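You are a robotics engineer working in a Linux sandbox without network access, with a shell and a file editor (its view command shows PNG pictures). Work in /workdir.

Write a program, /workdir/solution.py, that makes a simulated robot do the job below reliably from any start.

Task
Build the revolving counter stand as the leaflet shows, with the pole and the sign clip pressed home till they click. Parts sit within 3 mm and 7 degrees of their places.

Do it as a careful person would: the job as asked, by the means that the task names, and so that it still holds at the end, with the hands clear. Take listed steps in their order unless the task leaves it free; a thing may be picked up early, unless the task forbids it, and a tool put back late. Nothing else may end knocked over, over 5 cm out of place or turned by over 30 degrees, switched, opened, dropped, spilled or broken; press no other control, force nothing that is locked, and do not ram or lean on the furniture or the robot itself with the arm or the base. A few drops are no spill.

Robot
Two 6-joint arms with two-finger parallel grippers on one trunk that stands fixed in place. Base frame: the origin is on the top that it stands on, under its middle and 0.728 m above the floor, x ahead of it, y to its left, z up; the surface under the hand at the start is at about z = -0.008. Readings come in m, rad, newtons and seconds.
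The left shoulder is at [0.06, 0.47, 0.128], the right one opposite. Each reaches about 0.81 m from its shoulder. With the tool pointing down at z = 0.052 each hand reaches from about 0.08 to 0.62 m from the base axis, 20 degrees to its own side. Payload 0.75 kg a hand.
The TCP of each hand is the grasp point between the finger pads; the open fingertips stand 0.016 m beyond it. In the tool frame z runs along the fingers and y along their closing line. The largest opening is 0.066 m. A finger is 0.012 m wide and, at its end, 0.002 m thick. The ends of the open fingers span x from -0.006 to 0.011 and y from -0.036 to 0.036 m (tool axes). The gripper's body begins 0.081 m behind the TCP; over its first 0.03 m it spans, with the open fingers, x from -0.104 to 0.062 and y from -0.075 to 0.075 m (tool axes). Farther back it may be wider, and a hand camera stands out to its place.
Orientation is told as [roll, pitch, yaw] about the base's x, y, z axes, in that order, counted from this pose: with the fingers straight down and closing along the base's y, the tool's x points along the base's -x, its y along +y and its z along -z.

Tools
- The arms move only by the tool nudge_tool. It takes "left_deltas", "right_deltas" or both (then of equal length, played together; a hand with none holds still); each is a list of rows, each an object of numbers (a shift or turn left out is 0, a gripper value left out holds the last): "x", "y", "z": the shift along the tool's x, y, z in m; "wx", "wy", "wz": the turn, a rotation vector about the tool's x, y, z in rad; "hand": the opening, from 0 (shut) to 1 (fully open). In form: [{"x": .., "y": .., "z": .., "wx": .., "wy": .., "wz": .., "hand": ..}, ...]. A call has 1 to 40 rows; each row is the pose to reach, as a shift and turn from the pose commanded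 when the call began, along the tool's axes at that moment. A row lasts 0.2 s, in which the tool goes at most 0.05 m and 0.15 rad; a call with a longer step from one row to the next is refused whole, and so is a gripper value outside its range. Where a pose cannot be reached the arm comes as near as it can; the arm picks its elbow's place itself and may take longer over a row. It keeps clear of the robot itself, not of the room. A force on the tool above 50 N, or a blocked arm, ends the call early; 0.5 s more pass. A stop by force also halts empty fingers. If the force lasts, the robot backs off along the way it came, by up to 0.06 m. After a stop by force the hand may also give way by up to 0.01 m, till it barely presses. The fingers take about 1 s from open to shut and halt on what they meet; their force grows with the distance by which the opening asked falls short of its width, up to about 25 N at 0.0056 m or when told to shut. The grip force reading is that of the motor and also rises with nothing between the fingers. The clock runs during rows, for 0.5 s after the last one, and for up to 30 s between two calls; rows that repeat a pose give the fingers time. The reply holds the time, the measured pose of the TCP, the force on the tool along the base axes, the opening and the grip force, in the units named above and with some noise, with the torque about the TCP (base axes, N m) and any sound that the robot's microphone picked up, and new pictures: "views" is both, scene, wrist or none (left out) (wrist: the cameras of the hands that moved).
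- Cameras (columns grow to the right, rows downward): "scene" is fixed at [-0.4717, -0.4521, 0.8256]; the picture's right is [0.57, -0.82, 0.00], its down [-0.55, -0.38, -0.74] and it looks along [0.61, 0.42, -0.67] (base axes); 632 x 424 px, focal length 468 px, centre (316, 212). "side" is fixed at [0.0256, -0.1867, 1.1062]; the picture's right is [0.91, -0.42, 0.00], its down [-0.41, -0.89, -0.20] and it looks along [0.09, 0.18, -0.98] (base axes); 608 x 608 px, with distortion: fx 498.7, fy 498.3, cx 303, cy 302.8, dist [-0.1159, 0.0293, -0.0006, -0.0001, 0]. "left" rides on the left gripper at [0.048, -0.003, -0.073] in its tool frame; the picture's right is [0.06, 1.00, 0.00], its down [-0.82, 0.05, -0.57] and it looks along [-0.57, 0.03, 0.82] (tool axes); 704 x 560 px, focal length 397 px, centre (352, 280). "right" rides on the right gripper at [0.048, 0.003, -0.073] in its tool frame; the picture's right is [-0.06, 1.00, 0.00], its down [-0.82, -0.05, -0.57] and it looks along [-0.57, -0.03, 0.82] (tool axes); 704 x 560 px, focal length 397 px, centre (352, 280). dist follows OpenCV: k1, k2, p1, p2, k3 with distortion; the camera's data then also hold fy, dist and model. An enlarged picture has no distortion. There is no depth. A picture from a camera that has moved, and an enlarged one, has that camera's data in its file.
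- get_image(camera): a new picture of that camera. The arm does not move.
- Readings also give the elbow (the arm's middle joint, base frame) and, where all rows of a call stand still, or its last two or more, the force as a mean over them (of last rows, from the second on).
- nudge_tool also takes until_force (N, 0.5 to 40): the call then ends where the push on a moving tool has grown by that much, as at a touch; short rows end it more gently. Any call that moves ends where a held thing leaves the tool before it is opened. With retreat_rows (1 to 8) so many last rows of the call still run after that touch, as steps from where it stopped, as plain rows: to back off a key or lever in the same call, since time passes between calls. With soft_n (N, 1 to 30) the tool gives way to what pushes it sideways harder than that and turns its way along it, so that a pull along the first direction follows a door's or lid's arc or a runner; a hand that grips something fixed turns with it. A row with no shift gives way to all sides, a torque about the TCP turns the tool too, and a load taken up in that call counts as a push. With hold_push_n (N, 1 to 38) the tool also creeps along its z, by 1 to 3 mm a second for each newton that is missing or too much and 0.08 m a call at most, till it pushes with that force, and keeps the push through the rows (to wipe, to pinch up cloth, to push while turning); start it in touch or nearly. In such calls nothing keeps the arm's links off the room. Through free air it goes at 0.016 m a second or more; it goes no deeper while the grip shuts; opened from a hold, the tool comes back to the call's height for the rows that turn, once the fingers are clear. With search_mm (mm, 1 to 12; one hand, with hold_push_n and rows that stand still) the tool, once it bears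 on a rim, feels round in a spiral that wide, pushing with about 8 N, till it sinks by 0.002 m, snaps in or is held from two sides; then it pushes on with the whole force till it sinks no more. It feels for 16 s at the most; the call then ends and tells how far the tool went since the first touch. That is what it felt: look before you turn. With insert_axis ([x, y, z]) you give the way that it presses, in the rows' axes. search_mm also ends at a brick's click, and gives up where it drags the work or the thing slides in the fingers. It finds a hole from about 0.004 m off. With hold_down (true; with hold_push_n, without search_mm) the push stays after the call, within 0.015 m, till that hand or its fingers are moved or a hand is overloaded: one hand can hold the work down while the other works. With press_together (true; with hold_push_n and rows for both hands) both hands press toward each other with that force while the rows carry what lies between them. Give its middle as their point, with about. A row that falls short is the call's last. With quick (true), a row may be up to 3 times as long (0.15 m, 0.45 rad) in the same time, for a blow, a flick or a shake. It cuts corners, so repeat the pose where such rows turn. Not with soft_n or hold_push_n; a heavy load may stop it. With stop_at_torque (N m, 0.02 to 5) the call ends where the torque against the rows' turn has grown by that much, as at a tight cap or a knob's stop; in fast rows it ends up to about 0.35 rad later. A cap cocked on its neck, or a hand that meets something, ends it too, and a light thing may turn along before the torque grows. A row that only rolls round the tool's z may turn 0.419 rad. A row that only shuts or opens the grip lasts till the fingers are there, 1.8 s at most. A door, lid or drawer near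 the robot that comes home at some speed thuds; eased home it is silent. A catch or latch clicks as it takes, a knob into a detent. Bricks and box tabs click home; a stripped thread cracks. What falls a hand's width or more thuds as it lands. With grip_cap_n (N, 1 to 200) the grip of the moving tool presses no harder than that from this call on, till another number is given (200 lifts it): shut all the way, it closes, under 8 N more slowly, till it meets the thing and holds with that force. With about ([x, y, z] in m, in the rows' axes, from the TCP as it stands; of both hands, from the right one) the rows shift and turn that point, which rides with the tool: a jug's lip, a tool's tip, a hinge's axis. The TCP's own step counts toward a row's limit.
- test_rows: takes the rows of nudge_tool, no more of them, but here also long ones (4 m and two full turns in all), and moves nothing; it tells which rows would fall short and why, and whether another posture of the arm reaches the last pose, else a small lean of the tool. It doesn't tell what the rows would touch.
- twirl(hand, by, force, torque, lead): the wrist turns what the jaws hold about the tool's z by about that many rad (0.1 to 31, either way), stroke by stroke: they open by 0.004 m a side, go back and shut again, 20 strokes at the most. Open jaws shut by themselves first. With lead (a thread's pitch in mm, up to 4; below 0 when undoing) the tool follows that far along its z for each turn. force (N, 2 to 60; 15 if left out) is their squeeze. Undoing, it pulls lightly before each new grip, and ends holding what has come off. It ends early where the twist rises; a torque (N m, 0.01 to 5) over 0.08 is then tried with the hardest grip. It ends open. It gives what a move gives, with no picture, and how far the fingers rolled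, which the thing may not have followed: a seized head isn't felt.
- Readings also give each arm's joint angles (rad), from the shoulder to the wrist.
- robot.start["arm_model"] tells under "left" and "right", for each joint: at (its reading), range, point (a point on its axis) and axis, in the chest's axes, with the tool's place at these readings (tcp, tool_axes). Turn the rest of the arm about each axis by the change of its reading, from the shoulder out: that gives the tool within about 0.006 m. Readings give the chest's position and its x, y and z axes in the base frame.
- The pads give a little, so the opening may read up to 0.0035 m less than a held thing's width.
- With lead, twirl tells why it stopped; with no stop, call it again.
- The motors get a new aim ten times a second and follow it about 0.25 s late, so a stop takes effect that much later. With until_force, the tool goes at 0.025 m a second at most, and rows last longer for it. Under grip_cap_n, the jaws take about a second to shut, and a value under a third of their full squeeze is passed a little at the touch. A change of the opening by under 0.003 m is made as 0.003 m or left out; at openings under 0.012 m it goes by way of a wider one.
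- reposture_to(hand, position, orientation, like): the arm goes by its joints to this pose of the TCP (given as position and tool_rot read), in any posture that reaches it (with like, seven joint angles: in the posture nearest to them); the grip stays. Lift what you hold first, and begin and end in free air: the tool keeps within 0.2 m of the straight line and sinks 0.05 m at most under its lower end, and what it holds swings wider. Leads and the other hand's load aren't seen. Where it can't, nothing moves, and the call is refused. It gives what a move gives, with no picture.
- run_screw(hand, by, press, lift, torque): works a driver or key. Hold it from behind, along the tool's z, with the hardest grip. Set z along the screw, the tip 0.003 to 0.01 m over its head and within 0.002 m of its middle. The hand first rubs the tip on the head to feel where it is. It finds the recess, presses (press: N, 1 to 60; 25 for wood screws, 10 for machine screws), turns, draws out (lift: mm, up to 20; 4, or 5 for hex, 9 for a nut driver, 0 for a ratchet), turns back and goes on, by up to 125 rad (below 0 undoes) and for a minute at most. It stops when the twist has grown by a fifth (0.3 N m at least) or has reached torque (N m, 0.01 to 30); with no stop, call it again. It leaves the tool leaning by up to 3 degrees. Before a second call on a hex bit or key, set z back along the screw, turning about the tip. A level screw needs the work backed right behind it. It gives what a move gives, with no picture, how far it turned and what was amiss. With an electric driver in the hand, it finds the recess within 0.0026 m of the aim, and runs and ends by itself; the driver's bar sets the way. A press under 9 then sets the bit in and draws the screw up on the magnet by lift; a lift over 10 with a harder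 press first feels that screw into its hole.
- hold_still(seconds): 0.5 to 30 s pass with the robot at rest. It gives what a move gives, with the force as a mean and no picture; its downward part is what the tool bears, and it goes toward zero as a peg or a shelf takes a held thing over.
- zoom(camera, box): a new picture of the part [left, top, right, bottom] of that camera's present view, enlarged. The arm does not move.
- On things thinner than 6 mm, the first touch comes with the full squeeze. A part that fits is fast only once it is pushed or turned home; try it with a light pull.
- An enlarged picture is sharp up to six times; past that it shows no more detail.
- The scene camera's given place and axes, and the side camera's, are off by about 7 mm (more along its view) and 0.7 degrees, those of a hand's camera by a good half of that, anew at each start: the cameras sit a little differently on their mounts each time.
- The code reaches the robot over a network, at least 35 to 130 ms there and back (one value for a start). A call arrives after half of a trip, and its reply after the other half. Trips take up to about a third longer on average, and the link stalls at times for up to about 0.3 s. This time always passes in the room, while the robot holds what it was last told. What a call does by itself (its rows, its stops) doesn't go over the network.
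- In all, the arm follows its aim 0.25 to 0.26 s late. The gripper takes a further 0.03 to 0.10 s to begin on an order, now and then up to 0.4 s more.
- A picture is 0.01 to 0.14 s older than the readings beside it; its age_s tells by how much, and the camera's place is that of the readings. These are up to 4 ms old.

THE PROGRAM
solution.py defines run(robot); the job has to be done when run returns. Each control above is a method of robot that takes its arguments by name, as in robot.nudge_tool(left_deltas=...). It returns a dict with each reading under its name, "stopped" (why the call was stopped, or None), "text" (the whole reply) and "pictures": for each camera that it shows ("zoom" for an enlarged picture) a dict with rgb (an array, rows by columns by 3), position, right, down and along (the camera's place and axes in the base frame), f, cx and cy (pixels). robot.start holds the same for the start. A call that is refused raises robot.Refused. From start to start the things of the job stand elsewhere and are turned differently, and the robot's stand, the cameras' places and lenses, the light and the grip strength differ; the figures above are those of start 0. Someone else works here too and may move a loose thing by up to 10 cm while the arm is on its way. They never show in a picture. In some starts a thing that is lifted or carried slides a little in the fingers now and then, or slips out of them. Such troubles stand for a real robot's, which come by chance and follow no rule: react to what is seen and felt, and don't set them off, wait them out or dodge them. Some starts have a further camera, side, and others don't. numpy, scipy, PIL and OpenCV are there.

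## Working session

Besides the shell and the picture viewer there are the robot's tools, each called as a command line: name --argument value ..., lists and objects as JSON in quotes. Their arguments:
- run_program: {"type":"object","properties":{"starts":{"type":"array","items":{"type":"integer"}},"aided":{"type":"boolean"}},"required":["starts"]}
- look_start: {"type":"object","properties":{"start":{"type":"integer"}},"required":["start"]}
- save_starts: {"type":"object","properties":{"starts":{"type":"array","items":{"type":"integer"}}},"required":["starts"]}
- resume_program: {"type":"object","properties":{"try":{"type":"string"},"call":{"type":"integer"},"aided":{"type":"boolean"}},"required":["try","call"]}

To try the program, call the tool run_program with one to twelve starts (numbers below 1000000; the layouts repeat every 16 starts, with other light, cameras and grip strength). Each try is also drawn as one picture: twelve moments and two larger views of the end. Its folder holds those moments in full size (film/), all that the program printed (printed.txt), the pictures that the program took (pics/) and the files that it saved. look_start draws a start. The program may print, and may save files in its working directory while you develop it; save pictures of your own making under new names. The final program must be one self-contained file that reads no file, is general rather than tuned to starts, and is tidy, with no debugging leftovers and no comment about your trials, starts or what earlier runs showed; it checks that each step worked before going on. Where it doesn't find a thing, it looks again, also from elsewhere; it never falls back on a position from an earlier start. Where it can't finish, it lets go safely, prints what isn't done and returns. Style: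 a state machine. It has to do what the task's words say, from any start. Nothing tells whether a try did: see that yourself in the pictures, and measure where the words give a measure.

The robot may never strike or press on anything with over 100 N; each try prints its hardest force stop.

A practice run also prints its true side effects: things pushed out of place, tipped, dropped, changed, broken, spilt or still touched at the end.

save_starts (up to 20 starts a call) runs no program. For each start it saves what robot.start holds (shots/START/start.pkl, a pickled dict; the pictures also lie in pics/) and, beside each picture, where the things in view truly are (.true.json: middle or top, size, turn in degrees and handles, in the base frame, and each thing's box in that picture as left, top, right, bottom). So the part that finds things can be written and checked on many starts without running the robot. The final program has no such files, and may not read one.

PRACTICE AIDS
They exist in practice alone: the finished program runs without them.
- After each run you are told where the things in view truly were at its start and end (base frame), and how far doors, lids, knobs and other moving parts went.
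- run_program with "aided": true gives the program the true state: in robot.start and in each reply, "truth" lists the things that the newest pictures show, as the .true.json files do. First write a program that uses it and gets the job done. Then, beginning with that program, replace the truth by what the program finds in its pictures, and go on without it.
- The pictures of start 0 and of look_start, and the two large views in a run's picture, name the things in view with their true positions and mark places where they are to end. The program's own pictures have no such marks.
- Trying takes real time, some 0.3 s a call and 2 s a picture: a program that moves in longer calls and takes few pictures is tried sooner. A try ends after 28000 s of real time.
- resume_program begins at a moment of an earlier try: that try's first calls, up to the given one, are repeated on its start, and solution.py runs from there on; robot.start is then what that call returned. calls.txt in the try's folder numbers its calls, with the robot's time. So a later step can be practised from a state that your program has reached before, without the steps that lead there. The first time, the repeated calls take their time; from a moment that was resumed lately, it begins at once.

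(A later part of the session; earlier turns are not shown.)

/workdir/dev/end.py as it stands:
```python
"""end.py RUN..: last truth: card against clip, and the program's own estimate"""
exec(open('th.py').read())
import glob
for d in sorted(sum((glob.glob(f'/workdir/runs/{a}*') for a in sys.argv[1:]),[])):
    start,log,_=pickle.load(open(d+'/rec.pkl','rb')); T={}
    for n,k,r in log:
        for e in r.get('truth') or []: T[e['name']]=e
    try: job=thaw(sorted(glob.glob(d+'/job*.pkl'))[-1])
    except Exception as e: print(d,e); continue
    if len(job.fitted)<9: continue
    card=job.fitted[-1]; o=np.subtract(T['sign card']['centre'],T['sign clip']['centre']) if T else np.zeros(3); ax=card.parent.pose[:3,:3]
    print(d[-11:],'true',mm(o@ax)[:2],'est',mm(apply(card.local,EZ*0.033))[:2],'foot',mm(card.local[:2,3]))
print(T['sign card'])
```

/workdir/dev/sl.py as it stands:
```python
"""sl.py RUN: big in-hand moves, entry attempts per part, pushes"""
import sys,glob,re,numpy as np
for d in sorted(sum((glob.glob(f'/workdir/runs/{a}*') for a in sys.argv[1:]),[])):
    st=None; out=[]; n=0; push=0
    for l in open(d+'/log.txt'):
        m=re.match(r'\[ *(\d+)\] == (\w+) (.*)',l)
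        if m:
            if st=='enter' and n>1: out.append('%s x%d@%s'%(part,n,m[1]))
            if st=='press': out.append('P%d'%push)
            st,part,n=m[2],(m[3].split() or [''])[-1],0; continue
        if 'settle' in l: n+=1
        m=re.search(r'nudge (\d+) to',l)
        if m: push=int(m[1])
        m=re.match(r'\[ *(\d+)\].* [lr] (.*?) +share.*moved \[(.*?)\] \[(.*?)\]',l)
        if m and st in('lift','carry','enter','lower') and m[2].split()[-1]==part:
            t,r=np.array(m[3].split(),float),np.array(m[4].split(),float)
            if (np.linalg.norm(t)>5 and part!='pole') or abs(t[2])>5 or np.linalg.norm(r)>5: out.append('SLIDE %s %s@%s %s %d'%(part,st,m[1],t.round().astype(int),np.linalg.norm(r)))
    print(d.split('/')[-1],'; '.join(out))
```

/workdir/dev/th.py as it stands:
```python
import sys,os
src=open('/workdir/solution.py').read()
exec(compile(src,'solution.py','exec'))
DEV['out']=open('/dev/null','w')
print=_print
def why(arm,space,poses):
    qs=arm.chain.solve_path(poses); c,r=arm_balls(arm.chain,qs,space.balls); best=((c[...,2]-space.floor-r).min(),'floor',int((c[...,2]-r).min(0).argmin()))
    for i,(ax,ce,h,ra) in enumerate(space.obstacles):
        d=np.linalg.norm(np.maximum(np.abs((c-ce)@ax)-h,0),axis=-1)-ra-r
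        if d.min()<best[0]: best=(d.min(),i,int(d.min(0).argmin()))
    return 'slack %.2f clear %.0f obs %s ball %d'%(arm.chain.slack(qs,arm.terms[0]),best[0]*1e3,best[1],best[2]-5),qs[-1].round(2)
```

run_program --starts '[69,70,71,72,73,74,75,76,77,78,79,80]' --aided true

```text
start 69: the program ran to its end; ended at 463 s after 356 calls; force stops 0; side effects: none; picture: runs/026_start69/film.png
truly, at the start (base frame, m): cast stand foot middle [0.193, 0.031, 0.02], turned -128.0 degrees; bearing ring middle [0.123, 0.24, 0.002], turned -73.0 degrees; hook hub middle [0.1, 0.316, 0.009], turned -51.0 degrees; display hook middle [0.077, -0.158, 0.02], turned -5.0 degrees; display hook middle [0.073, -0.202, 0.02], turned -5.0 degrees; display hook middle [0.069, -0.247, 0.02], turned -5.0 degrees; display hook middle [0.065, -0.292, 0.02], turned -5.0 degrees; sign card middle [0.226, -0.279, 0.032], turned -95.0 degrees; stand pole middle [0.283, 0.228, 0.118], turned -95.0 degrees; sign clip middle [0.184, -0.127, 0.014], turned -79.0 degrees; leaflet middle [0.43, -0.136, 0.135], turned -98.0 degrees
truly, at the end (base frame, m): cast stand foot middle [0.193, 0.031, 0.02], turned -128.0 degrees; bearing ring middle [0.193, 0.031, 0.178], turned -138.0 degrees; hook hub middle [0.193, 0.031, 0.196], turned -110.0 degrees; display hook middle [0.137, 0.051, 0.208], turned 160.0 degrees; display hook middle [0.213, 0.087, 0.208], turned 70.0 degrees; display hook middle [0.249, 0.013, 0.209], turned -17.0 degrees; display hook middle [0.173, -0.024, 0.209], turned -111.0 degrees; sign card middle [0.194, 0.03, 0.285], turned -109.0 degrees; stand pole middle [0.193, 0.031, 0.13], turned -115.0 degrees; sign clip middle [0.193,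 0.031, 0.25], turned -109.0 degrees; leaflet middle [0.43, -0.136, 0.135], turned -98.0 degrees
[108] Setback: the hub is not where it was
[356] The stand is built.

start 70: the program ran to its end; ended at 439 s after 355 calls; force stops 0; side effects: none; picture: runs/026_start70/film.png
truly, at the start (base frame, m): cast stand foot middle [0.162, 0.101, 0.025], turned -84.0 degrees; bearing ring middle [0.013, 0.176, 0.005], turned -63.0 degrees; hook hub middle [0.199, 0.38, 0.013], turned -41.0 degrees; display hook middle [0.088, -0.142, 0.026], turned 4.0 degrees; display hook middle [0.092, -0.192, 0.026], turned 4.0 degrees; display hook middle [0.096, -0.243, 0.026], turned 4.0 degrees; display hook middle [0.099, -0.293, 0.026], turned 4.0 degrees; sign card middle [0.25, -0.246, 0.039], turned -86.0 degrees; stand pole middle [0.224, 0.264, 0.136], turned -86.0 degrees; sign clip middle [0.187, -0.076, 0.018], turned -83.0 degrees; carton of carded spares middle [0.481, 0.574, 0.105], turned -2.0 degrees; leaflet middle [0.44, -0.165, 0.132], turned -92.0 degrees
truly, at the end (base frame, m): cast stand foot middle [0.162, 0.101, 0.025], turned -84.0 degrees; bearing ring middle [0.162, 0.101, 0.203], turned -103.0 degrees; hook hub middle [0.162, 0.101, 0.223], turned -107.0 degrees; display hook middle [0.099, 0.121, 0.236], turned 163.0 degrees; display hook middle [0.182, 0.165, 0.236], turned 73.0 degrees; display hook middle [0.226, 0.082, 0.236], turned -18.0 degrees; display hook middle [0.143, 0.038, 0.237], turned -107.0 degrees; sign card middle [0.162, 0.102, 0.323], turned -106.0 degrees; stand pole middle [0.162, 0.101, 0.149], turned -103.0 degrees; sign clip middle [0.162, 0.101, 0.284], turned -106.0 degrees; leaflet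 middle [0.44, -0.165, 0.132], turned -92.0 degrees
[355] The stand is built.

start 71: the program ran to its end; ended at 445 s after 359 calls; force stops 0; side effects: none; picture: runs/026_start71/film.png
truly, at the start (base frame, m): cast stand foot middle [0.185, 0.078, 0.016], turned -101.0 degrees; bearing ring middle [-0.024, 0.156, -0.003], turned -61.0 degrees; hook hub middle [0.116, 0.281, 0.004], turned -68.0 degrees; display hook middle [0.061, -0.156, 0.016], turned -4.0 degrees; display hook middle [0.058, -0.202, 0.016], turned -4.0 degrees; display hook middle [0.055, -0.247, 0.016], turned -4.0 degrees; display hook middle [0.052, -0.293, 0.016], turned -4.0 degrees; sign card middle [0.212, -0.275, 0.028], turned -94.0 degrees; stand pole middle [0.257, 0.233, 0.116], turned -94.0 degrees; sign clip middle [0.334, -0.038, 0.009], turned -104.0 degrees; leaflet middle [0.409, -0.305, 0.118], turned -76.0 degrees
truly, at the end (base frame, m): cast stand foot middle [0.185, 0.078, 0.016], turned -101.0 degrees; bearing ring middle [0.186, 0.079, 0.176], turned -171.0 degrees; hook hub middle [0.186, 0.079, 0.194], turned 69.0 degrees; display hook middle [0.129, 0.1, 0.206], turned 159.0 degrees; display hook middle [0.207, 0.135, 0.206], turned 69.0 degrees; display hook middle [0.242, 0.057, 0.206], turned -21.0 degrees; display hook middle [0.164, 0.022, 0.206], turned -111.0 degrees; sign card middle [0.186, 0.078, 0.285], turned -111.0 degrees; stand pole middle [0.185, 0.078, 0.128], turned -114.0 degrees; sign clip middle [0.185, 0.078, 0.249], turned -111.0 degrees; leaflet middle [0.409, -0.305, 0.118], turned -76.0 degrees
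[359] The stand is built.

start 72: the program ran to its end; ended at 523 s after 373 calls; force stops 0; side effects: none; picture: runs/026_start72/film.png
truly, at the start (base frame, m): cast stand foot middle [0.181, 0.032, 0.025], turned -77.0 degrees; bearing ring middle [0.091, 0.199, 0.005], turned -94.0 degrees; hook hub middle [-0.007, 0.277, 0.012], turned -28.0 degrees; display hook middle [0.116, -0.152, 0.025], turned 6.0 degrees; display hook middle [0.121, -0.202, 0.025], turned 6.0 degrees; display hook middle [0.126, -0.252, 0.025], turned 6.0 degrees; display hook middle [0.131, -0.302, 0.025], turned 6.0 degrees; sign card middle [0.281, -0.251, 0.038], turned -84.0 degrees; stand pole middle [0.24, 0.258, 0.135], turned -84.0 degrees; sign clip middle [0.224, -0.152, 0.018], turned -97.0 degrees; leaflet middle [0.471, -0.281, 0.136], turned -79.0 degrees
truly, at the end (base frame, m): cast stand foot middle [0.181, 0.032, 0.025], turned -77.0 degrees; bearing ring middle [0.181, 0.031, 0.202], turned -167.0 degrees; hook hub middle [0.181, 0.031, 0.222], turned 163.0 degrees; display hook middle [0.117, 0.05, 0.235], turned 163.0 degrees; display hook middle [0.2, 0.095, 0.235], turned 73.0 degrees; display hook middle [0.244, 0.012, 0.235], turned -17.0 degrees; display hook middle [0.162, -0.032, 0.235], turned -107.0 degrees; sign card middle [0.181, 0.032, 0.322], turned -106.0 degrees; stand pole middle [0.181, 0.032, 0.149], turned -110.0 degrees; sign clip middle [0.181, 0.032, 0.283], turned -107.0 degrees; leaflet middle [0.471, -0.281, 0.136], turned -79.0 degrees
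[373] The stand is built.

start 73: the program ran to its end; ended at 490 s after 388 calls; force stops 0; side effects: none; picture: runs/026_start73/film.png
truly, at the start (base frame, m): cast stand foot middle [0.199, 0.068, 0.026], turned -80.0 degrees; bearing ring middle [0.052, 0.27, 0.005], turned -63.0 degrees; hook hub middle [0.213, 0.401, 0.013], turned -69.0 degrees; display hook middle [0.11, -0.123, 0.026], turned 3.0 degrees; display hook middle [0.113, -0.174, 0.026], turned 3.0 degrees; display hook middle [0.116, -0.225, 0.026], turned 3.0 degrees; display hook middle [0.119, -0.277, 0.026], turned 3.0 degrees; sign card middle [0.27, -0.231, 0.04], turned -87.0 degrees; stand pole middle [0.252, 0.279, 0.138], turned -87.0 degrees; sign clip middle [0.263, -0.095, 0.019], turned -83.0 degrees; leaflet middle [0.479, -0.074, 0.134], turned -74.0 degrees; carton of carded spares middle [0.515, 0.585, 0.046], turned -91.0 degrees
truly, at the end (base frame, m): cast stand foot middle [0.199, 0.068, 0.026], turned -81.0 degrees; bearing ring middle [0.2, 0.068, 0.206], turned 64.0 degrees; hook hub middle [0.2, 0.069, 0.227], turned -22.0 degrees; display hook middle [0.138, 0.095, 0.24], turned 158.0 degrees; display hook middle [0.226, 0.131, 0.24], turned 68.0 degrees; display hook middle [0.263, 0.046, 0.242], turned -19.0 degrees; display hook middle [0.174, 0.007, 0.241], turned -113.0 degrees; sign card middle [0.199, 0.068, 0.328], turned -111.0 degrees; stand pole middle [0.199, 0.068, 0.152], turned -118.0 degrees; sign clip middle [0.199, 0.068, 0.288], turned -112.0 degrees
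[388] The stand is built.

start 74: the program ran to its end; ended at 457 s after 351 calls; force stops 0; side effects: none; picture: runs/026_start74/film.png
truly, at the start (base frame, m): cast stand foot middle [0.165, -0.008, 0.02], turned -98.0 degrees; bearing ring middle [0.181, 0.207, 0.002], turned -72.0 degrees; hook hub middle [0.193, 0.329, 0.008], turned -93.0 degrees; display hook middle [0.08, -0.175, 0.02], turned -2.0 degrees; display hook middle [0.078, -0.22, 0.02], turned -2.0 degrees; display hook middle [0.076, -0.265, 0.02], turned -2.0 degrees; display hook middle [0.075, -0.311, 0.02], turned -2.0 degrees; sign card middle [0.234, -0.289, 0.032], turned -92.0 degrees; stand pole middle [0.265, 0.22, 0.119], turned -92.0 degrees; sign clip middle [0.222, -0.157, 0.014], turned -95.0 degrees; leaflet middle [0.465, -0.31, 0.137], turned -107.0 degrees
truly, at the end (base frame, m): cast stand foot middle [0.164, -0.008, 0.02], turned -98.0 degrees; bearing ring middle [0.164, -0.008, 0.179], turned 136.0 degrees; hook hub middle [0.165, -0.008, 0.197], turned -17.0 degrees; display hook middle [0.108, 0.009, 0.209], turned 163.0 degrees; display hook middle [0.183, 0.049, 0.209], turned 73.0 degrees; display hook middle [0.222, -0.024, 0.21], turned -15.0 degrees; display hook middle [0.147, -0.065, 0.209], turned -107.0 degrees; sign card middle [0.164, -0.006, 0.287], turned -108.0 degrees; stand pole middle [0.164, -0.008, 0.131], turned -120.0 degrees; sign clip middle [0.164, -0.008, 0.251], turned -108.0 degrees; leaflet middle [0.465, -0.31, 0.137], turned -107.0 degrees
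[351] The stand is built.

start 75: the program ran to its end; ended at 435 s after 362 calls; force stops 0; side effects: none; picture: runs/026_start75/film.png
truly, at the start (base frame, m): cast stand foot middle [0.184, 0.045, 0.027], turned -99.0 degrees; bearing ring middle [-0.017, 0.09, 0.006], turned -111.0 degrees; hook hub middle [0.139, 0.273, 0.014], turned -46.0 degrees; display hook middle [0.086, -0.15, 0.027], turned 4.0 degrees; display hook middle [0.09, -0.202, 0.027], turned 4.0 degrees; display hook middle [0.093, -0.253, 0.027], turned 4.0 degrees; display hook middle [0.096, -0.304, 0.027], turned 4.0 degrees; sign card middle [0.247, -0.258, 0.041], turned -86.0 degrees; stand pole middle [0.226, 0.252, 0.139], turned -86.0 degrees; sign clip middle [0.193, -0.114, 0.02], turned -107.0 degrees; leaflet middle [0.479, -0.118, 0.125], turned -72.0 degrees
truly, at the end (base frame, m): cast stand foot middle [0.184, 0.045, 0.027], turned -99.0 degrees; bearing ring middle [0.185, 0.045, 0.208], turned 96.0 degrees; hook hub middle [0.184, 0.045, 0.228], turned 158.0 degrees; display hook middle [0.122, 0.07, 0.241], turned 158.0 degrees; display hook middle [0.21, 0.107, 0.241], turned 68.0 degrees; display hook middle [0.247, 0.019, 0.242], turned -23.0 degrees; display hook middle [0.159, -0.017, 0.242], turned -112.0 degrees; sign card middle [0.185, 0.046, 0.33], turned -112.0 degrees; stand pole middle [0.184, 0.045, 0.153], turned -108.0 degrees; sign clip middle [0.184, 0.045, 0.289], turned -112.0 degrees; leaflet middle [0.479, -0.118, 0.125], turned -72.0 degrees
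[362] The stand is built.

start 76: the program ran to its end; ended at 433 s after 350 calls; force stops 0; side effects: none; picture: runs/026_start76/film.png
truly, at the start (base frame, m): cast stand foot middle [0.19, 0.072, 0.023], turned -85.0 degrees; bearing ring middle [-0.014, 0.174, 0.004], turned -95.0 degrees; hook hub middle [0.152, 0.247, 0.011], turned -105.0 degrees; display hook middle [0.06, -0.14, 0.023], turned -6.0 degrees; display hook middle [0.056, -0.187, 0.023], turned -6.0 degrees; display hook middle [0.051, -0.234, 0.023], turned -6.0 degrees; display hook middle [0.046, -0.28, 0.023], turned -6.0 degrees; sign card middle [0.209, -0.266, 0.035], turned -96.0 degrees; stand pole middle [0.268, 0.241, 0.126], turned -96.0 degrees; sign clip middle [0.186, -0.143, 0.016], turned -86.0 degrees; leaflet middle [0.462, -0.238, 0.121], turned -105.0 degrees
truly, at the end (base frame, m): cast stand foot middle [0.19, 0.072, 0.023], turned -85.0 degrees; bearing ring middle [0.19, 0.072, 0.188], turned -143.0 degrees; hook hub middle [0.19, 0.072, 0.207], turned 158.0 degrees; display hook middle [0.133, 0.095, 0.219], turned 158.0 degrees; display hook middle [0.213, 0.129, 0.219], turned 68.0 degrees; display hook middle [0.248, 0.049, 0.219], turned -22.0 degrees; display hook middle [0.168, 0.015, 0.22], turned -111.0 degrees; sign card middle [0.191, 0.072, 0.3], turned -111.0 degrees; stand pole middle [0.19, 0.072, 0.138], turned -118.0 degrees; sign clip middle [0.19, 0.072, 0.263], turned -112.0 degrees; leaflet middle [0.462, -0.238, 0.121], turned -105.0 degrees
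[350] The stand is built.

start 77: the program ran to its end; ended at 442 s after 348 calls; force stops 0; side effects: none; picture: runs/026_start77/film.png
truly, at the start (base frame, m): cast stand foot middle [0.191, 0.046, 0.022], turned -85.0 degrees; bearing ring middle [0.215, 0.267, 0.004], turned -109.0 degrees; hook hub middle [0.039, 0.311, 0.01], turned -95.0 degrees; display hook middle [0.077, -0.172, 0.022], turned -6.0 degrees; display hook middle [0.072, -0.216, 0.022], turned -6.0 degrees; display hook middle [0.068, -0.26, 0.022], turned -6.0 degrees; display hook middle [0.063, -0.305, 0.022], turned -6.0 degrees; sign card middle [0.228, -0.294, 0.034], turned -96.0 degrees; stand pole middle [0.287, 0.212, 0.119], turned -96.0 degrees; sign clip middle [0.221, -0.104, 0.016], turned -81.0 degrees; leaflet middle [0.443, -0.221, 0.131], turned -98.0 degrees; carton of carded spares middle [0.595, 0.473, 0.063], turned -100.0 degrees
truly, at the end (base frame, m): cast stand foot middle [0.191, 0.046, 0.022], turned -85.0 degrees; bearing ring middle [0.191, 0.046, 0.178], turned 160.0 degrees; hook hub middle [0.191, 0.046, 0.195], turned 70.0 degrees; display hook middle [0.137, 0.066, 0.207], turned 160.0 degrees; display hook middle [0.212, 0.101, 0.207], turned 70.0 degrees; display hook middle [0.246, 0.026, 0.207], turned -20.0 degrees; display hook middle [0.171, -0.009, 0.207], turned -110.0 degrees; sign card middle [0.191, 0.047, 0.283], turned 69.0 degrees; stand pole middle [0.191, 0.046, 0.131], turned -123.0 degrees; sign clip middle [0.191, 0.046, 0.249], turned -111.0 degrees; leaflet middle [0.443, -0.221, 0.131], turned -98.0 degrees
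[348] The stand is built.

start 78: the program ran to its end; ended at 437 s after 352 calls; force stops 0; side effects: none; picture: runs/026_start78/film.png
truly, at the start (base frame, m): cast stand foot middle [0.158, 0.094, 0.016], turned -96.0 degrees; bearing ring middle [0.161, 0.233, -0.003], turned -77.0 degrees; hook hub middle [0.019, 0.337, 0.004], turned -83.0 degrees; display hook middle [0.06, -0.149, 0.016], turned -3.0 degrees; display hook middle [0.057, -0.196, 0.016], turned -3.0 degrees; display hook middle [0.055, -0.243, 0.016], turned -3.0 degrees; display hook middle [0.052, -0.291, 0.016], turned -3.0 degrees; sign card middle [0.21, -0.268, 0.028], turned -93.0 degrees; stand pole middle [0.249, 0.241, 0.119], turned -93.0 degrees; sign clip middle [0.187, -0.126, 0.009], turned -61.0 degrees; leaflet middle [0.434, -0.28, 0.131], turned -77.0 degrees; carton of carded spares middle [0.545, 0.515, 0.06], turned -97.0 degrees
truly, at the end (base frame, m): cast stand foot middle [0.158, 0.094, 0.016], turned -95.0 degrees; bearing ring middle [0.158, 0.094, 0.183], turned 133.0 degrees; hook hub middle [0.158, 0.094, 0.201], turned -17.0 degrees; display hook middle [0.099, 0.111, 0.214], turned 163.0 degrees; display hook middle [0.176, 0.154, 0.214], turned 73.0 degrees; display hook middle [0.218, 0.076, 0.214], turned -17.0 degrees; display hook middle [0.14, 0.034, 0.214], turned -107.0 degrees; sign card middle [0.16, 0.094, 0.295], turned -105.0 degrees; stand pole middle [0.158, 0.094, 0.132], turned -119.0 degrees; sign clip middle [0.158, 0.094, 0.258], turned -105.0 degrees; leaflet middle [0.434, -0.28, 0.131], turned -77.0 degrees
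[352] The stand is built.

start 79: the program ran to its end; ended at 424 s after 346 calls; force stops 0; side effects: none; picture: runs/026_start79/film.png
truly, at the start (base frame, m): cast stand foot middle [0.17, 0.07, 0.021], turned -76.0 degrees; bearing ring middle [0.003, 0.133, 0.001], turned -78.0 degrees; hook hub middle [0.107, 0.218, 0.009], turned -83.0 degrees; display hook middle [0.08, -0.157, 0.022], turned 4.0 degrees; display hook middle [0.084, -0.206, 0.022], turned 4.0 degrees; display hook middle [0.087, -0.256, 0.022], turned 4.0 degrees; display hook middle [0.091, -0.306, 0.022], turned 4.0 degrees; sign card middle [0.243, -0.26, 0.035], turned -86.0 degrees; stand pole middle [0.217, 0.249, 0.131], turned -86.0 degrees; sign clip middle [0.205, -0.094, 0.014], turned -119.0 degrees; leaflet middle [0.396, -0.258, 0.121], turned -89.0 degrees
truly, at the end (base frame, m): cast stand foot middle [0.17, 0.07, 0.021], turned -76.0 degrees; bearing ring middle [0.17, 0.07, 0.197], turned -140.0 degrees; hook hub middle [0.17, 0.07, 0.217], turned 160.0 degrees; display hook middle [0.108, 0.092, 0.23], turned 160.0 degrees; display hook middle [0.193, 0.132, 0.23], turned 70.0 degrees; display hook middle [0.232, 0.048, 0.23], turned -19.0 degrees; display hook middle [0.148, 0.008, 0.23], turned -109.0 degrees; sign card middle [0.171, 0.07, 0.316], turned -110.0 degrees; stand pole middle [0.17, 0.07, 0.144], turned -107.0 degrees; sign clip middle [0.17, 0.07, 0.277], turned -110.0 degrees; leaflet middle [0.396, -0.258, 0.121], turned -89.0 degrees
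[346] The stand is built.

start 80: the program ran to its end; ended at 466 s after 365 calls; force stops 0; side effects: none; picture: runs/026_start80/film.png
truly, at the start (base frame, m): cast stand foot middle [0.186, 0.063, 0.016], turned -113.0 degrees; bearing ring middle [0.041, 0.188, -0.002], turned -108.0 degrees; hook hub middle [0.092, 0.336, 0.005], turned -42.0 degrees; display hook middle [0.087, -0.149, 0.016], turned -1.0 degrees; display hook middle [0.086, -0.194, 0.016], turned -1.0 degrees; display hook middle [0.085, -0.24, 0.016], turned -1.0 degrees; display hook middle [0.084, -0.285, 0.016], turned -1.0 degrees; sign card middle [0.244, -0.26, 0.028], turned -91.0 degrees; stand pole middle [0.266, 0.249, 0.115], turned -91.0 degrees; sign clip middle [0.164, -0.162, 0.01], turned -83.0 degrees; leaflet middle [0.423, -0.351, 0.134], turned -101.0 degrees; carton of carded spares middle [0.552, 0.533, 0.042], turned -95.0 degrees
truly, at the end (base frame, m): cast stand foot middle [0.186, 0.063, 0.016], turned -113.0 degrees; bearing ring middle [0.186, 0.063, 0.175], turned 126.0 degrees; hook hub middle [0.185, 0.063, 0.193], turned 67.0 degrees; display hook middle [0.131, 0.085, 0.204], turned 157.0 degrees; display hook middle [0.209, 0.117, 0.204], turned 67.0 degrees; display hook middle [0.24, 0.04, 0.204], turned -23.0 degrees; display hook middle [0.164, 0.007, 0.206], turned -110.0 degrees; sign card middle [0.185, 0.063, 0.282], turned -112.0 degrees; stand pole middle [0.186, 0.063, 0.127], turned -117.0 degrees; sign clip middle [0.186, 0.063, 0.247], turned -112.0 degrees; leaflet middle [0.423, -0.351, 0.134], turned -101.0 degrees
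[365] The stand is built.
```

```bash
cd /workdir/dev && cp -r src src_ctx8_0 && python3 end.py 026; python3 sl.py 026 | cut -c1-220; awk 'length>120 {print FILENAME": "FNR": "length}' src/*.py; cat build.py; cat debug.py
```

```text
026_start69 true [-0.7 -1.2] est [ 0.5 -2. ] foot [0.4 0. ]
026_start70 true [1.  0.1] est [1.1 0.4] foot [1.1 0.1]
026_start71 true [ 0.2 -0.7] est [-0.1 -0.5] foot [0. 0.]
026_start72 true [0.  0.2] est [-0.5  0.1] foot [-0.6 -0. ]
026_start73 true [-0.   0.1] est [-0.6  0.1] foot [-0.7 -0.1]
026_start74 true [1.9 0.6] est [1.2 1.6] foot [ 1.2 -0.2]
026_start75 true [ 1.1 -0.3] est [ 0.7 -0.8] foot [ 0.7 -0.1]
026_start76 true [ 0.3 -0.8] est [ 0.6 -0.7] foot [0.6 0.1]
026_start77 true [0.9 0.5] est [0.8 0.8] foot [ 0.9 -0. ]
026_start78 true [ 0.6 -1.7] est [ 0.6 -1.6] foot [0.5 0.2]
026_start79 true [ 0.3 -0.7] est [ 0.5 -0.5] foot [0.4 0.1]
026_start80 true [-0.4  1.2] est [-0.1  0.9] foot [-0.2 -0. ]
{'name': 'sign card', 'centre': [0.185, 0.063, 0.282], 'size': [0.104, 0.002, 0.062], 'yaw': -112.0, 'tilt': 1, 'foot_top_z': [0.251, 0.313]}
026_start69 P26
026_start70 P14; P20; SLIDE card carry@335 [-1 -5  4] 1
026_start71 P14; P14
026_start72 P26; P20
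026_start73 P26; P8; SLIDE card carry@370 [9 0 1] 4; SLIDE card carry@370 [-2 -6  4] 1
026_start74 P20; P14
026_start75 SLIDE card carry@344 [7 0 1] 1; SLIDE card carry@344 [-2 -6  3] 1
026_start76 SLIDE hook carry@153 [ 0 -1  1] 5
026_start77 P26; P20
026_start78 SLIDE hub lift@115 [2 0 3] 6; P20
026_start79 P20; SLIDE clip carry@284 [5 0 1] 2; P20; SLIDE card carry@325 [13  0  0] 8; SLIDE card carry@325 [-1 -6  8] 5
026_start80 P14; SLIDE card carry@349 [6 0 2] 0; SLIDE card carry@349 [-1 -9  5] 2
src/s30_vision.py: 165: 122
src/s30_vision.py: 202: 123
src/s40_chain.py: 58: 121
src/s40_chain.py: 68: 122
src/s40_chain.py: 85: 122
src/s65_scene.py: 47: 121
src/s70_job.py: 116: 123
src/s70_job.py: 231: 122
import glob,sys,os
os.chdir(os.path.dirname(os.path.abspath(__file__)))
src=''.join(open(f).read() for f in sorted(glob.glob('src/s*.py')))
open('final.py','w').write(src)
extra=''.join(open(f).read() for f in sys.argv[1:] if f!='final')
open('../solution.py','w').write(src if 'final' in sys.argv else src+extra+open('debug.py').read())
compile(open('../solution.py').read(),'solution.py','exec'); print(len(src.splitlines()),'lines')


# ================================================================ DEV LAYER
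import pickle, time, traceback, sys
np.set_printoptions(precision=4, suppress=True, linewidth=220)
import os
DEV = dict(files={}, verbose=os.environ.get('V'), fits=[], seen=[], n=0, log=[], truth=None, out=None, calls=0, scene=None, sights=[], moves=[], t0=time.time())
def say(*a):
    if DEV['out'] is None: DEV['out'] = open('log.txt', 'w')
    print('[%3d]' % DEV['calls'], *a, file=DEV['out'], flush=True)
def mm(v): return np.round(np.asarray(v) * 1e3, 1)
def dg(v): return np.round(np.degrees(v), 1)
class Spy:
    def __init__(self, robot): self.robot, self.start, self.Refused = robot, robot.start, robot.Refused
    def __getattr__(self, name):
        def call(**kw):
            r = getattr(self.robot, name)(**kw); DEV['calls'] += 1
            if r.get('truth'):
                DEV['truth'] = r['truth']; names = {e['name'] for e in r['truth']}
                DEV['seen'] = [e for e in DEV['seen'] if e['name'] not in names or (e['name'] == 'display hook' and min(np.linalg.norm(np.subtract(e['centre'], f['centre'])) for f in r['truth']) > 0.02)] + list(r['truth'])
            keep = dict(r)
            keep['pictures'] = {k: {**p, 'rgb': 'c%03d.png' % DEV['calls']} for k, p in r.get('pictures', {}).items()}
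            for k, p in r.get('pictures', {}).items():
                DEV['files'][id(p['rgb'])] = 'c%03d.png' % DEV['calls']
                if not DEV.get('replay'): cv2.imwrite('c%03d.png' % DEV['calls'], p['rgb'][..., ::-1])
            DEV['log'].append((name, kw, keep))
            if r.get('heard'): say('HEARD', r['heard'])
            if 'out of reach' in r['text']: say('SHORT', [l[:200] for l in r['text'].splitlines() if 'out of reach' in l])
            if r.get('stopped'): say('STOPPED', r['stopped'])
            for line in r['text'].splitlines():
                if not line.startswith(('time', 'left', 'right', 'chest', 'heard', 'stopped', 'stops so')) and name == 'nudge_tool' and line.strip(): say('TEXT', line[:200])
            return r
        return call
def paint(view, shape, pose, scale, screens, im, col):
    t = Trace(view, shape, pose, scale, screens)
    for u in t.pixels: cv2.circle(im, (int(u[0] * 16), int(u[1] * 16)), 16, col, -1, cv2.LINE_AA, 4)
    return t
_locate = locate
def locate(view, shape, guess, scale, cov, screens=()):
    fit = _locate(view, shape, guess, scale, cov, screens); DEV['fit'] = (fit, guess, screens); DEV['view'] = view
    if not hasattr(view, 'png'): view.png = DEV['files'].get(id(view.rgb))
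    if not hasattr(view, 'im'):
        DEV['n'] += 1; view.im = view.rgb[..., ::-1].copy(); view.name = 'v%03d.jpg' % DEV['n']
    fit.shape, fit.screens, fit.view = shape, screens, view; DEV['fits'].append(fit)
    return fit
def show(fit):
    view, shape, scale, screens = fit.view, fit.shape, fit.scale, fit.screens
    t = paint(view, shape, fit.pose, scale, screens, view.im, (0, 255, 255) if fit.share > 0.7 else (255, 255, 0) if fit.share > 0.5 else (255, 0, 255))
    if len(t.pixels): cv2.putText(view.im, '%.2f' % fit.share, tuple(int(v) for v in t.pixels.max(0)), 0, 0.45, (255, 255, 255), 1)
    cv2.imwrite(view.name, view.im, [cv2.IMWRITE_JPEG_QUALITY, 92])
_update = Belief.update
def update(self, node, camera, fit):
    s = self.surprise(node, camera, fit); ref = camera.parent or DEV['scene'].table; before = DEV.get('before', {}).get(camera.name, inv(ref.pose) @ node.pose)
    _update(self, node, camera, fit); after = inv(ref.pose) @ node.pose; e = gap(after, before)
    line = ('  ', fit.view.name[:4], camera.name[0], (node.kind.name if node.kind else 'fingers').ljust(12), 'share %.2f n %3d surprise %.1f' % (fit.share, fit.count, s), 'moved', mm(e[:3]), dg(e[3:]), 'off', versus(node) if node.kind else '')
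    if 'trial' in DEV: DEV['trial'].append((fit, line))
    else: show(fit); say(*line)
Belief.update = update
_absorb = Scene.absorb
def absorb(self, cam, view, thing, least):
    m, good = _absorb(self, cam, view, thing, least); fit = DEV['fit'][0]
    if not good and m is not None: DEV['trial'].append((fit, ('  ', view.name[:4], cam.name[0], thing.kind.name, 'REJECTED share %.2f merit %.2f n %d/%d' % (fit.share, m, fit.count, fit.unhidden))))
    return m, good
Scene.absorb = absorb
_save, _restore = Belief.save, Belief.restore
def save(self):
    r = _save(self)
    if 'trial' in DEV: DEV['trials'].append((r, DEV['trial'])); DEV['trial'] = []
    return r
def restore(self, r): DEV['restored'] = r; _restore(self, r)
Belief.save, Belief.restore = save, restore
_sight = Scene.sight
def sight(self, views, thing, *a, **k):
    DEV.update(fits=[], trial=[], trials=[], before={c.name: inv(c.parent.pose) @ thing.pose for c, _ in views}); ok = _sight(self, views, thing, *a, **k); T = DEV['trials'][1:]; del DEV['trial'], DEV['before']
    sh = [np.mean([f.share for f, _ in t]) if t else 0 for _, t in T]
    i = next(i for i, (r, _) in enumerate(T) if r is DEV['restored']) if ok else int(np.argmax(sh))
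    for fit, line in T[i][1]: show(fit); say(*line)
    if (i or not ok) and T[i][1]: say('      ', 'TRIAL' if ok else 'NOT SEEN', thing.kind.name, i, 'of', len(T), np.round(sh[:3], 2), 'max %.2f' % max(sh))
    return ok
Scene.sight = sight
_overlap = Scene.overlap
def overlap(self, view, kind, fit, *a):
    o = _overlap(self, view, kind, fit, *a); DEV.get('verbose') and say('   v%03d' % DEV['n'], 'candidate', kind.name, 'share %.2f overlap %.2f' % (fit.share, o), 'px', view.project(fit.pose[:3, 3]).round()); return o
Scene.overlap = overlap
_patches = Scene.patches
def patches(self, arm, view):
    r = _patches(self, arm, view); o = (view.rgb[..., ::-1] * 0.35).astype(np.uint8); o[r[2]] = (0, 90, 0)
    for k, c in ((DARK, (120, 0, 0)), (WOOD, (0, 110, 160)), (WHITE, (255, 255, 255)), (RED, (0, 0, 255)), (YELLOW, (0, 255, 255))): o[(r[3][..., k] > 0.3) & r[0]] = c
    o[~r[1]] //= 2
    if not hasattr(view, 'im'): DEV['n'] += 1; view.im = view.rgb[..., ::-1].copy(); view.name = 'v%03d.jpg' % DEV['n']
    cv2.imwrite('p' + view.name[1:], o); return r
Scene.patches = patches
_settle = Arm.settle
def settle(self, goal, point, tolerance, *a, **k):
    c = DEV['calls']; m0 = self.miss(goal, point); r = _settle(self, goal, point, tolerance, *a, **k); m = self.miss(goal, point)
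    say('   settle', DEV['calls'] - c, 'from', mm(m0[:3]), 'to', mm(m[:3]), dg(m[3:])); return r
Arm.settle = settle
_learn = Arm.learn
def learn(self, way, before):
    DEV['moves'].append((self.side, way.copy(), before, self.motors, self.command, self.chain.weight_torque(self.motors), self.lag(self.motors, way))); _learn(self, way, before)
Arm.learn = learn
def freeze(job, path):
    names = {id(v): k for k, v in globals().items() if isinstance(v, Kind) or (isinstance(v, type) and v.__module__ == __name__)}
    names.update({id(v): 'M:' + k.name for k, v in METHODS.items()})
    class Pk(pickle.Pickler):
        def persistent_id(s, o):
            if isinstance(o, Spy) or o is job.link.start or (isinstance(o, np.ndarray) and o.size > 200000): return 'none'
            return names.get(id(o))
    with open(path, 'wb') as f: Pk(f, 2).dump(job)
def thaw(path):
    class Un(pickle.Unpickler):
        def persistent_load(s, k): return None if k == 'none' else next(v for q, v in METHODS.items() if q.name == k[2:]) if k[:2] == 'M:' else globals()[k]
    return Un(open(path, 'rb')).load()
def traced(name):
    f = getattr(Job, name)
    def g(self, *a, **k):
        DEV['job'] = self; say('==', name, self.part.kind.name if self.part else '')
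        if name in ('approach', 'carry', 'recover', 'turn_hub', 'finish'): freeze(self, 'job%03d.pkl' % DEV['calls'])
        return f(self, *a, **k)
    setattr(Job, name, g)
for name in 'choose_hand change_grip set_down turn_hub approach grasp lift carry enter lower press release check finish recover find give_up'.split():
    if hasattr(Job, name): traced(name)
_nudge = Arm.nudge
def nudge(self, goal, point, tolerance, push=0.0, free=True):
    m0 = self.miss(goal, point); _nudge(self, goal, point, tolerance, push, free); m = self.miss(goal, point)
    if not free: say('   nudge', push or '', 'to', mm(m[:3]), dg(m[3:]), 'h', mm(DEV['job'].height()), 'F', self.force.round())
Arm.nudge = nudge
_fingers = Arm.fingers
def fingers(self, opening): _fingers(self, opening); say('   fingers', mm(opening), '->', mm(self.opening))
Arm.fingers = fingers
_glide = Arm.glide
def glide(self, goal, *a, **k): _glide(self, goal, *a, **k); m = self.miss(goal, FINGERTIP); say('   glide miss', mm(m[:3]), dg(m[3:]), 'F', self.force)
Arm.glide = glide
_init = Scene.__init__
def init(self, robot): DEV['scene'] = self; _init(self, robot)
Scene.__init__ = init
def report():
    sc = DEV['scene']
    say('scale %.4f +- %.4f table' % (sc.belief.scale, np.sqrt(sc.belief.cov[0, 0])), mm(sc.table.pose[2, 3]))
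    for a in sc.arms: say(a.side, 'offsets', dg(a.terms[0]), 'flex', mm(a.terms[1]), 'learned', mm(a.learned[1]), mm(a.learned[2]))
    for t in sc.things: say(t.kind.name.ljust(12), mm(t.pose[:3, 3]), 'yaw', dg(heading(t.pose[:3, 0])), 'tilt', dg(t.pose[:2, 2]), 'off', versus(t))
    for ax, c, h, r in sc.leaflet:
        foot = c - ax @ (h * [1, 0, 1]); e = [e for e in DEV['seen'] if e['name'] == 'leaflet']
        if e:
            e = e[0]; n = flat(e['yaw'] * DEG + np.pi / 2); t = e['centre'] - n * e['size'][1] / 2
            say('leaflet off', mm([(foot - t) @ n, (foot - t) @ np.cross(EZ, n)]), 'dyaw', dg(heading(ax[:, 0]) - heading(n)), 'dwidth', mm(2 * h[1] - 0.02 - e['size'][0]))
NAMES = {'foot': ('cast stand foot', 25, 0), 'bearing ring': ('bearing ring', 6, 0), 'hub': ('hook hub', 13, 0), 'hook': ('display hook', 1.6, 42.3), 'sign card': ('sign card', 32.9, 0),
         'pole': ('stand pole', 125, 0), 'sign clip': ('sign clip', 18.6, 0), "pole's block": ('stand pole', 130, 0)}
def versus(t):
    name, z, x = NAMES[t.kind.name]; c = apply(t.pose, np.array([x, 0, z]) * MM * t.belief.scale)
    d = [c - e['centre'] for e in DEV['seen'] if e['name'] == name]
    return mm(min(d, key=np.linalg.norm)) if d else None
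_print = print
def print(*a, **k):
    if 'file' in k: return _print(*a, **k)
    say('PRINT', *a); _print(('[%d] ' % DEV['calls'] + ' '.join(map(str, a)))[:130])
_run = run
def run(robot):
    try: _run(Spy(robot))
    except Exception: say(traceback.format_exc()); print(traceback.format_exc().splitlines()[-1][:150])
    report(); say('real %.0f s, cpu %.0f s' % (time.time() - DEV['t0'], time.process_time()))
    if not DEV.get('replay'): pickle.dump((robot.start, DEV['log'], DEV['moves']), open('rec.pkl', 'wb'))
```

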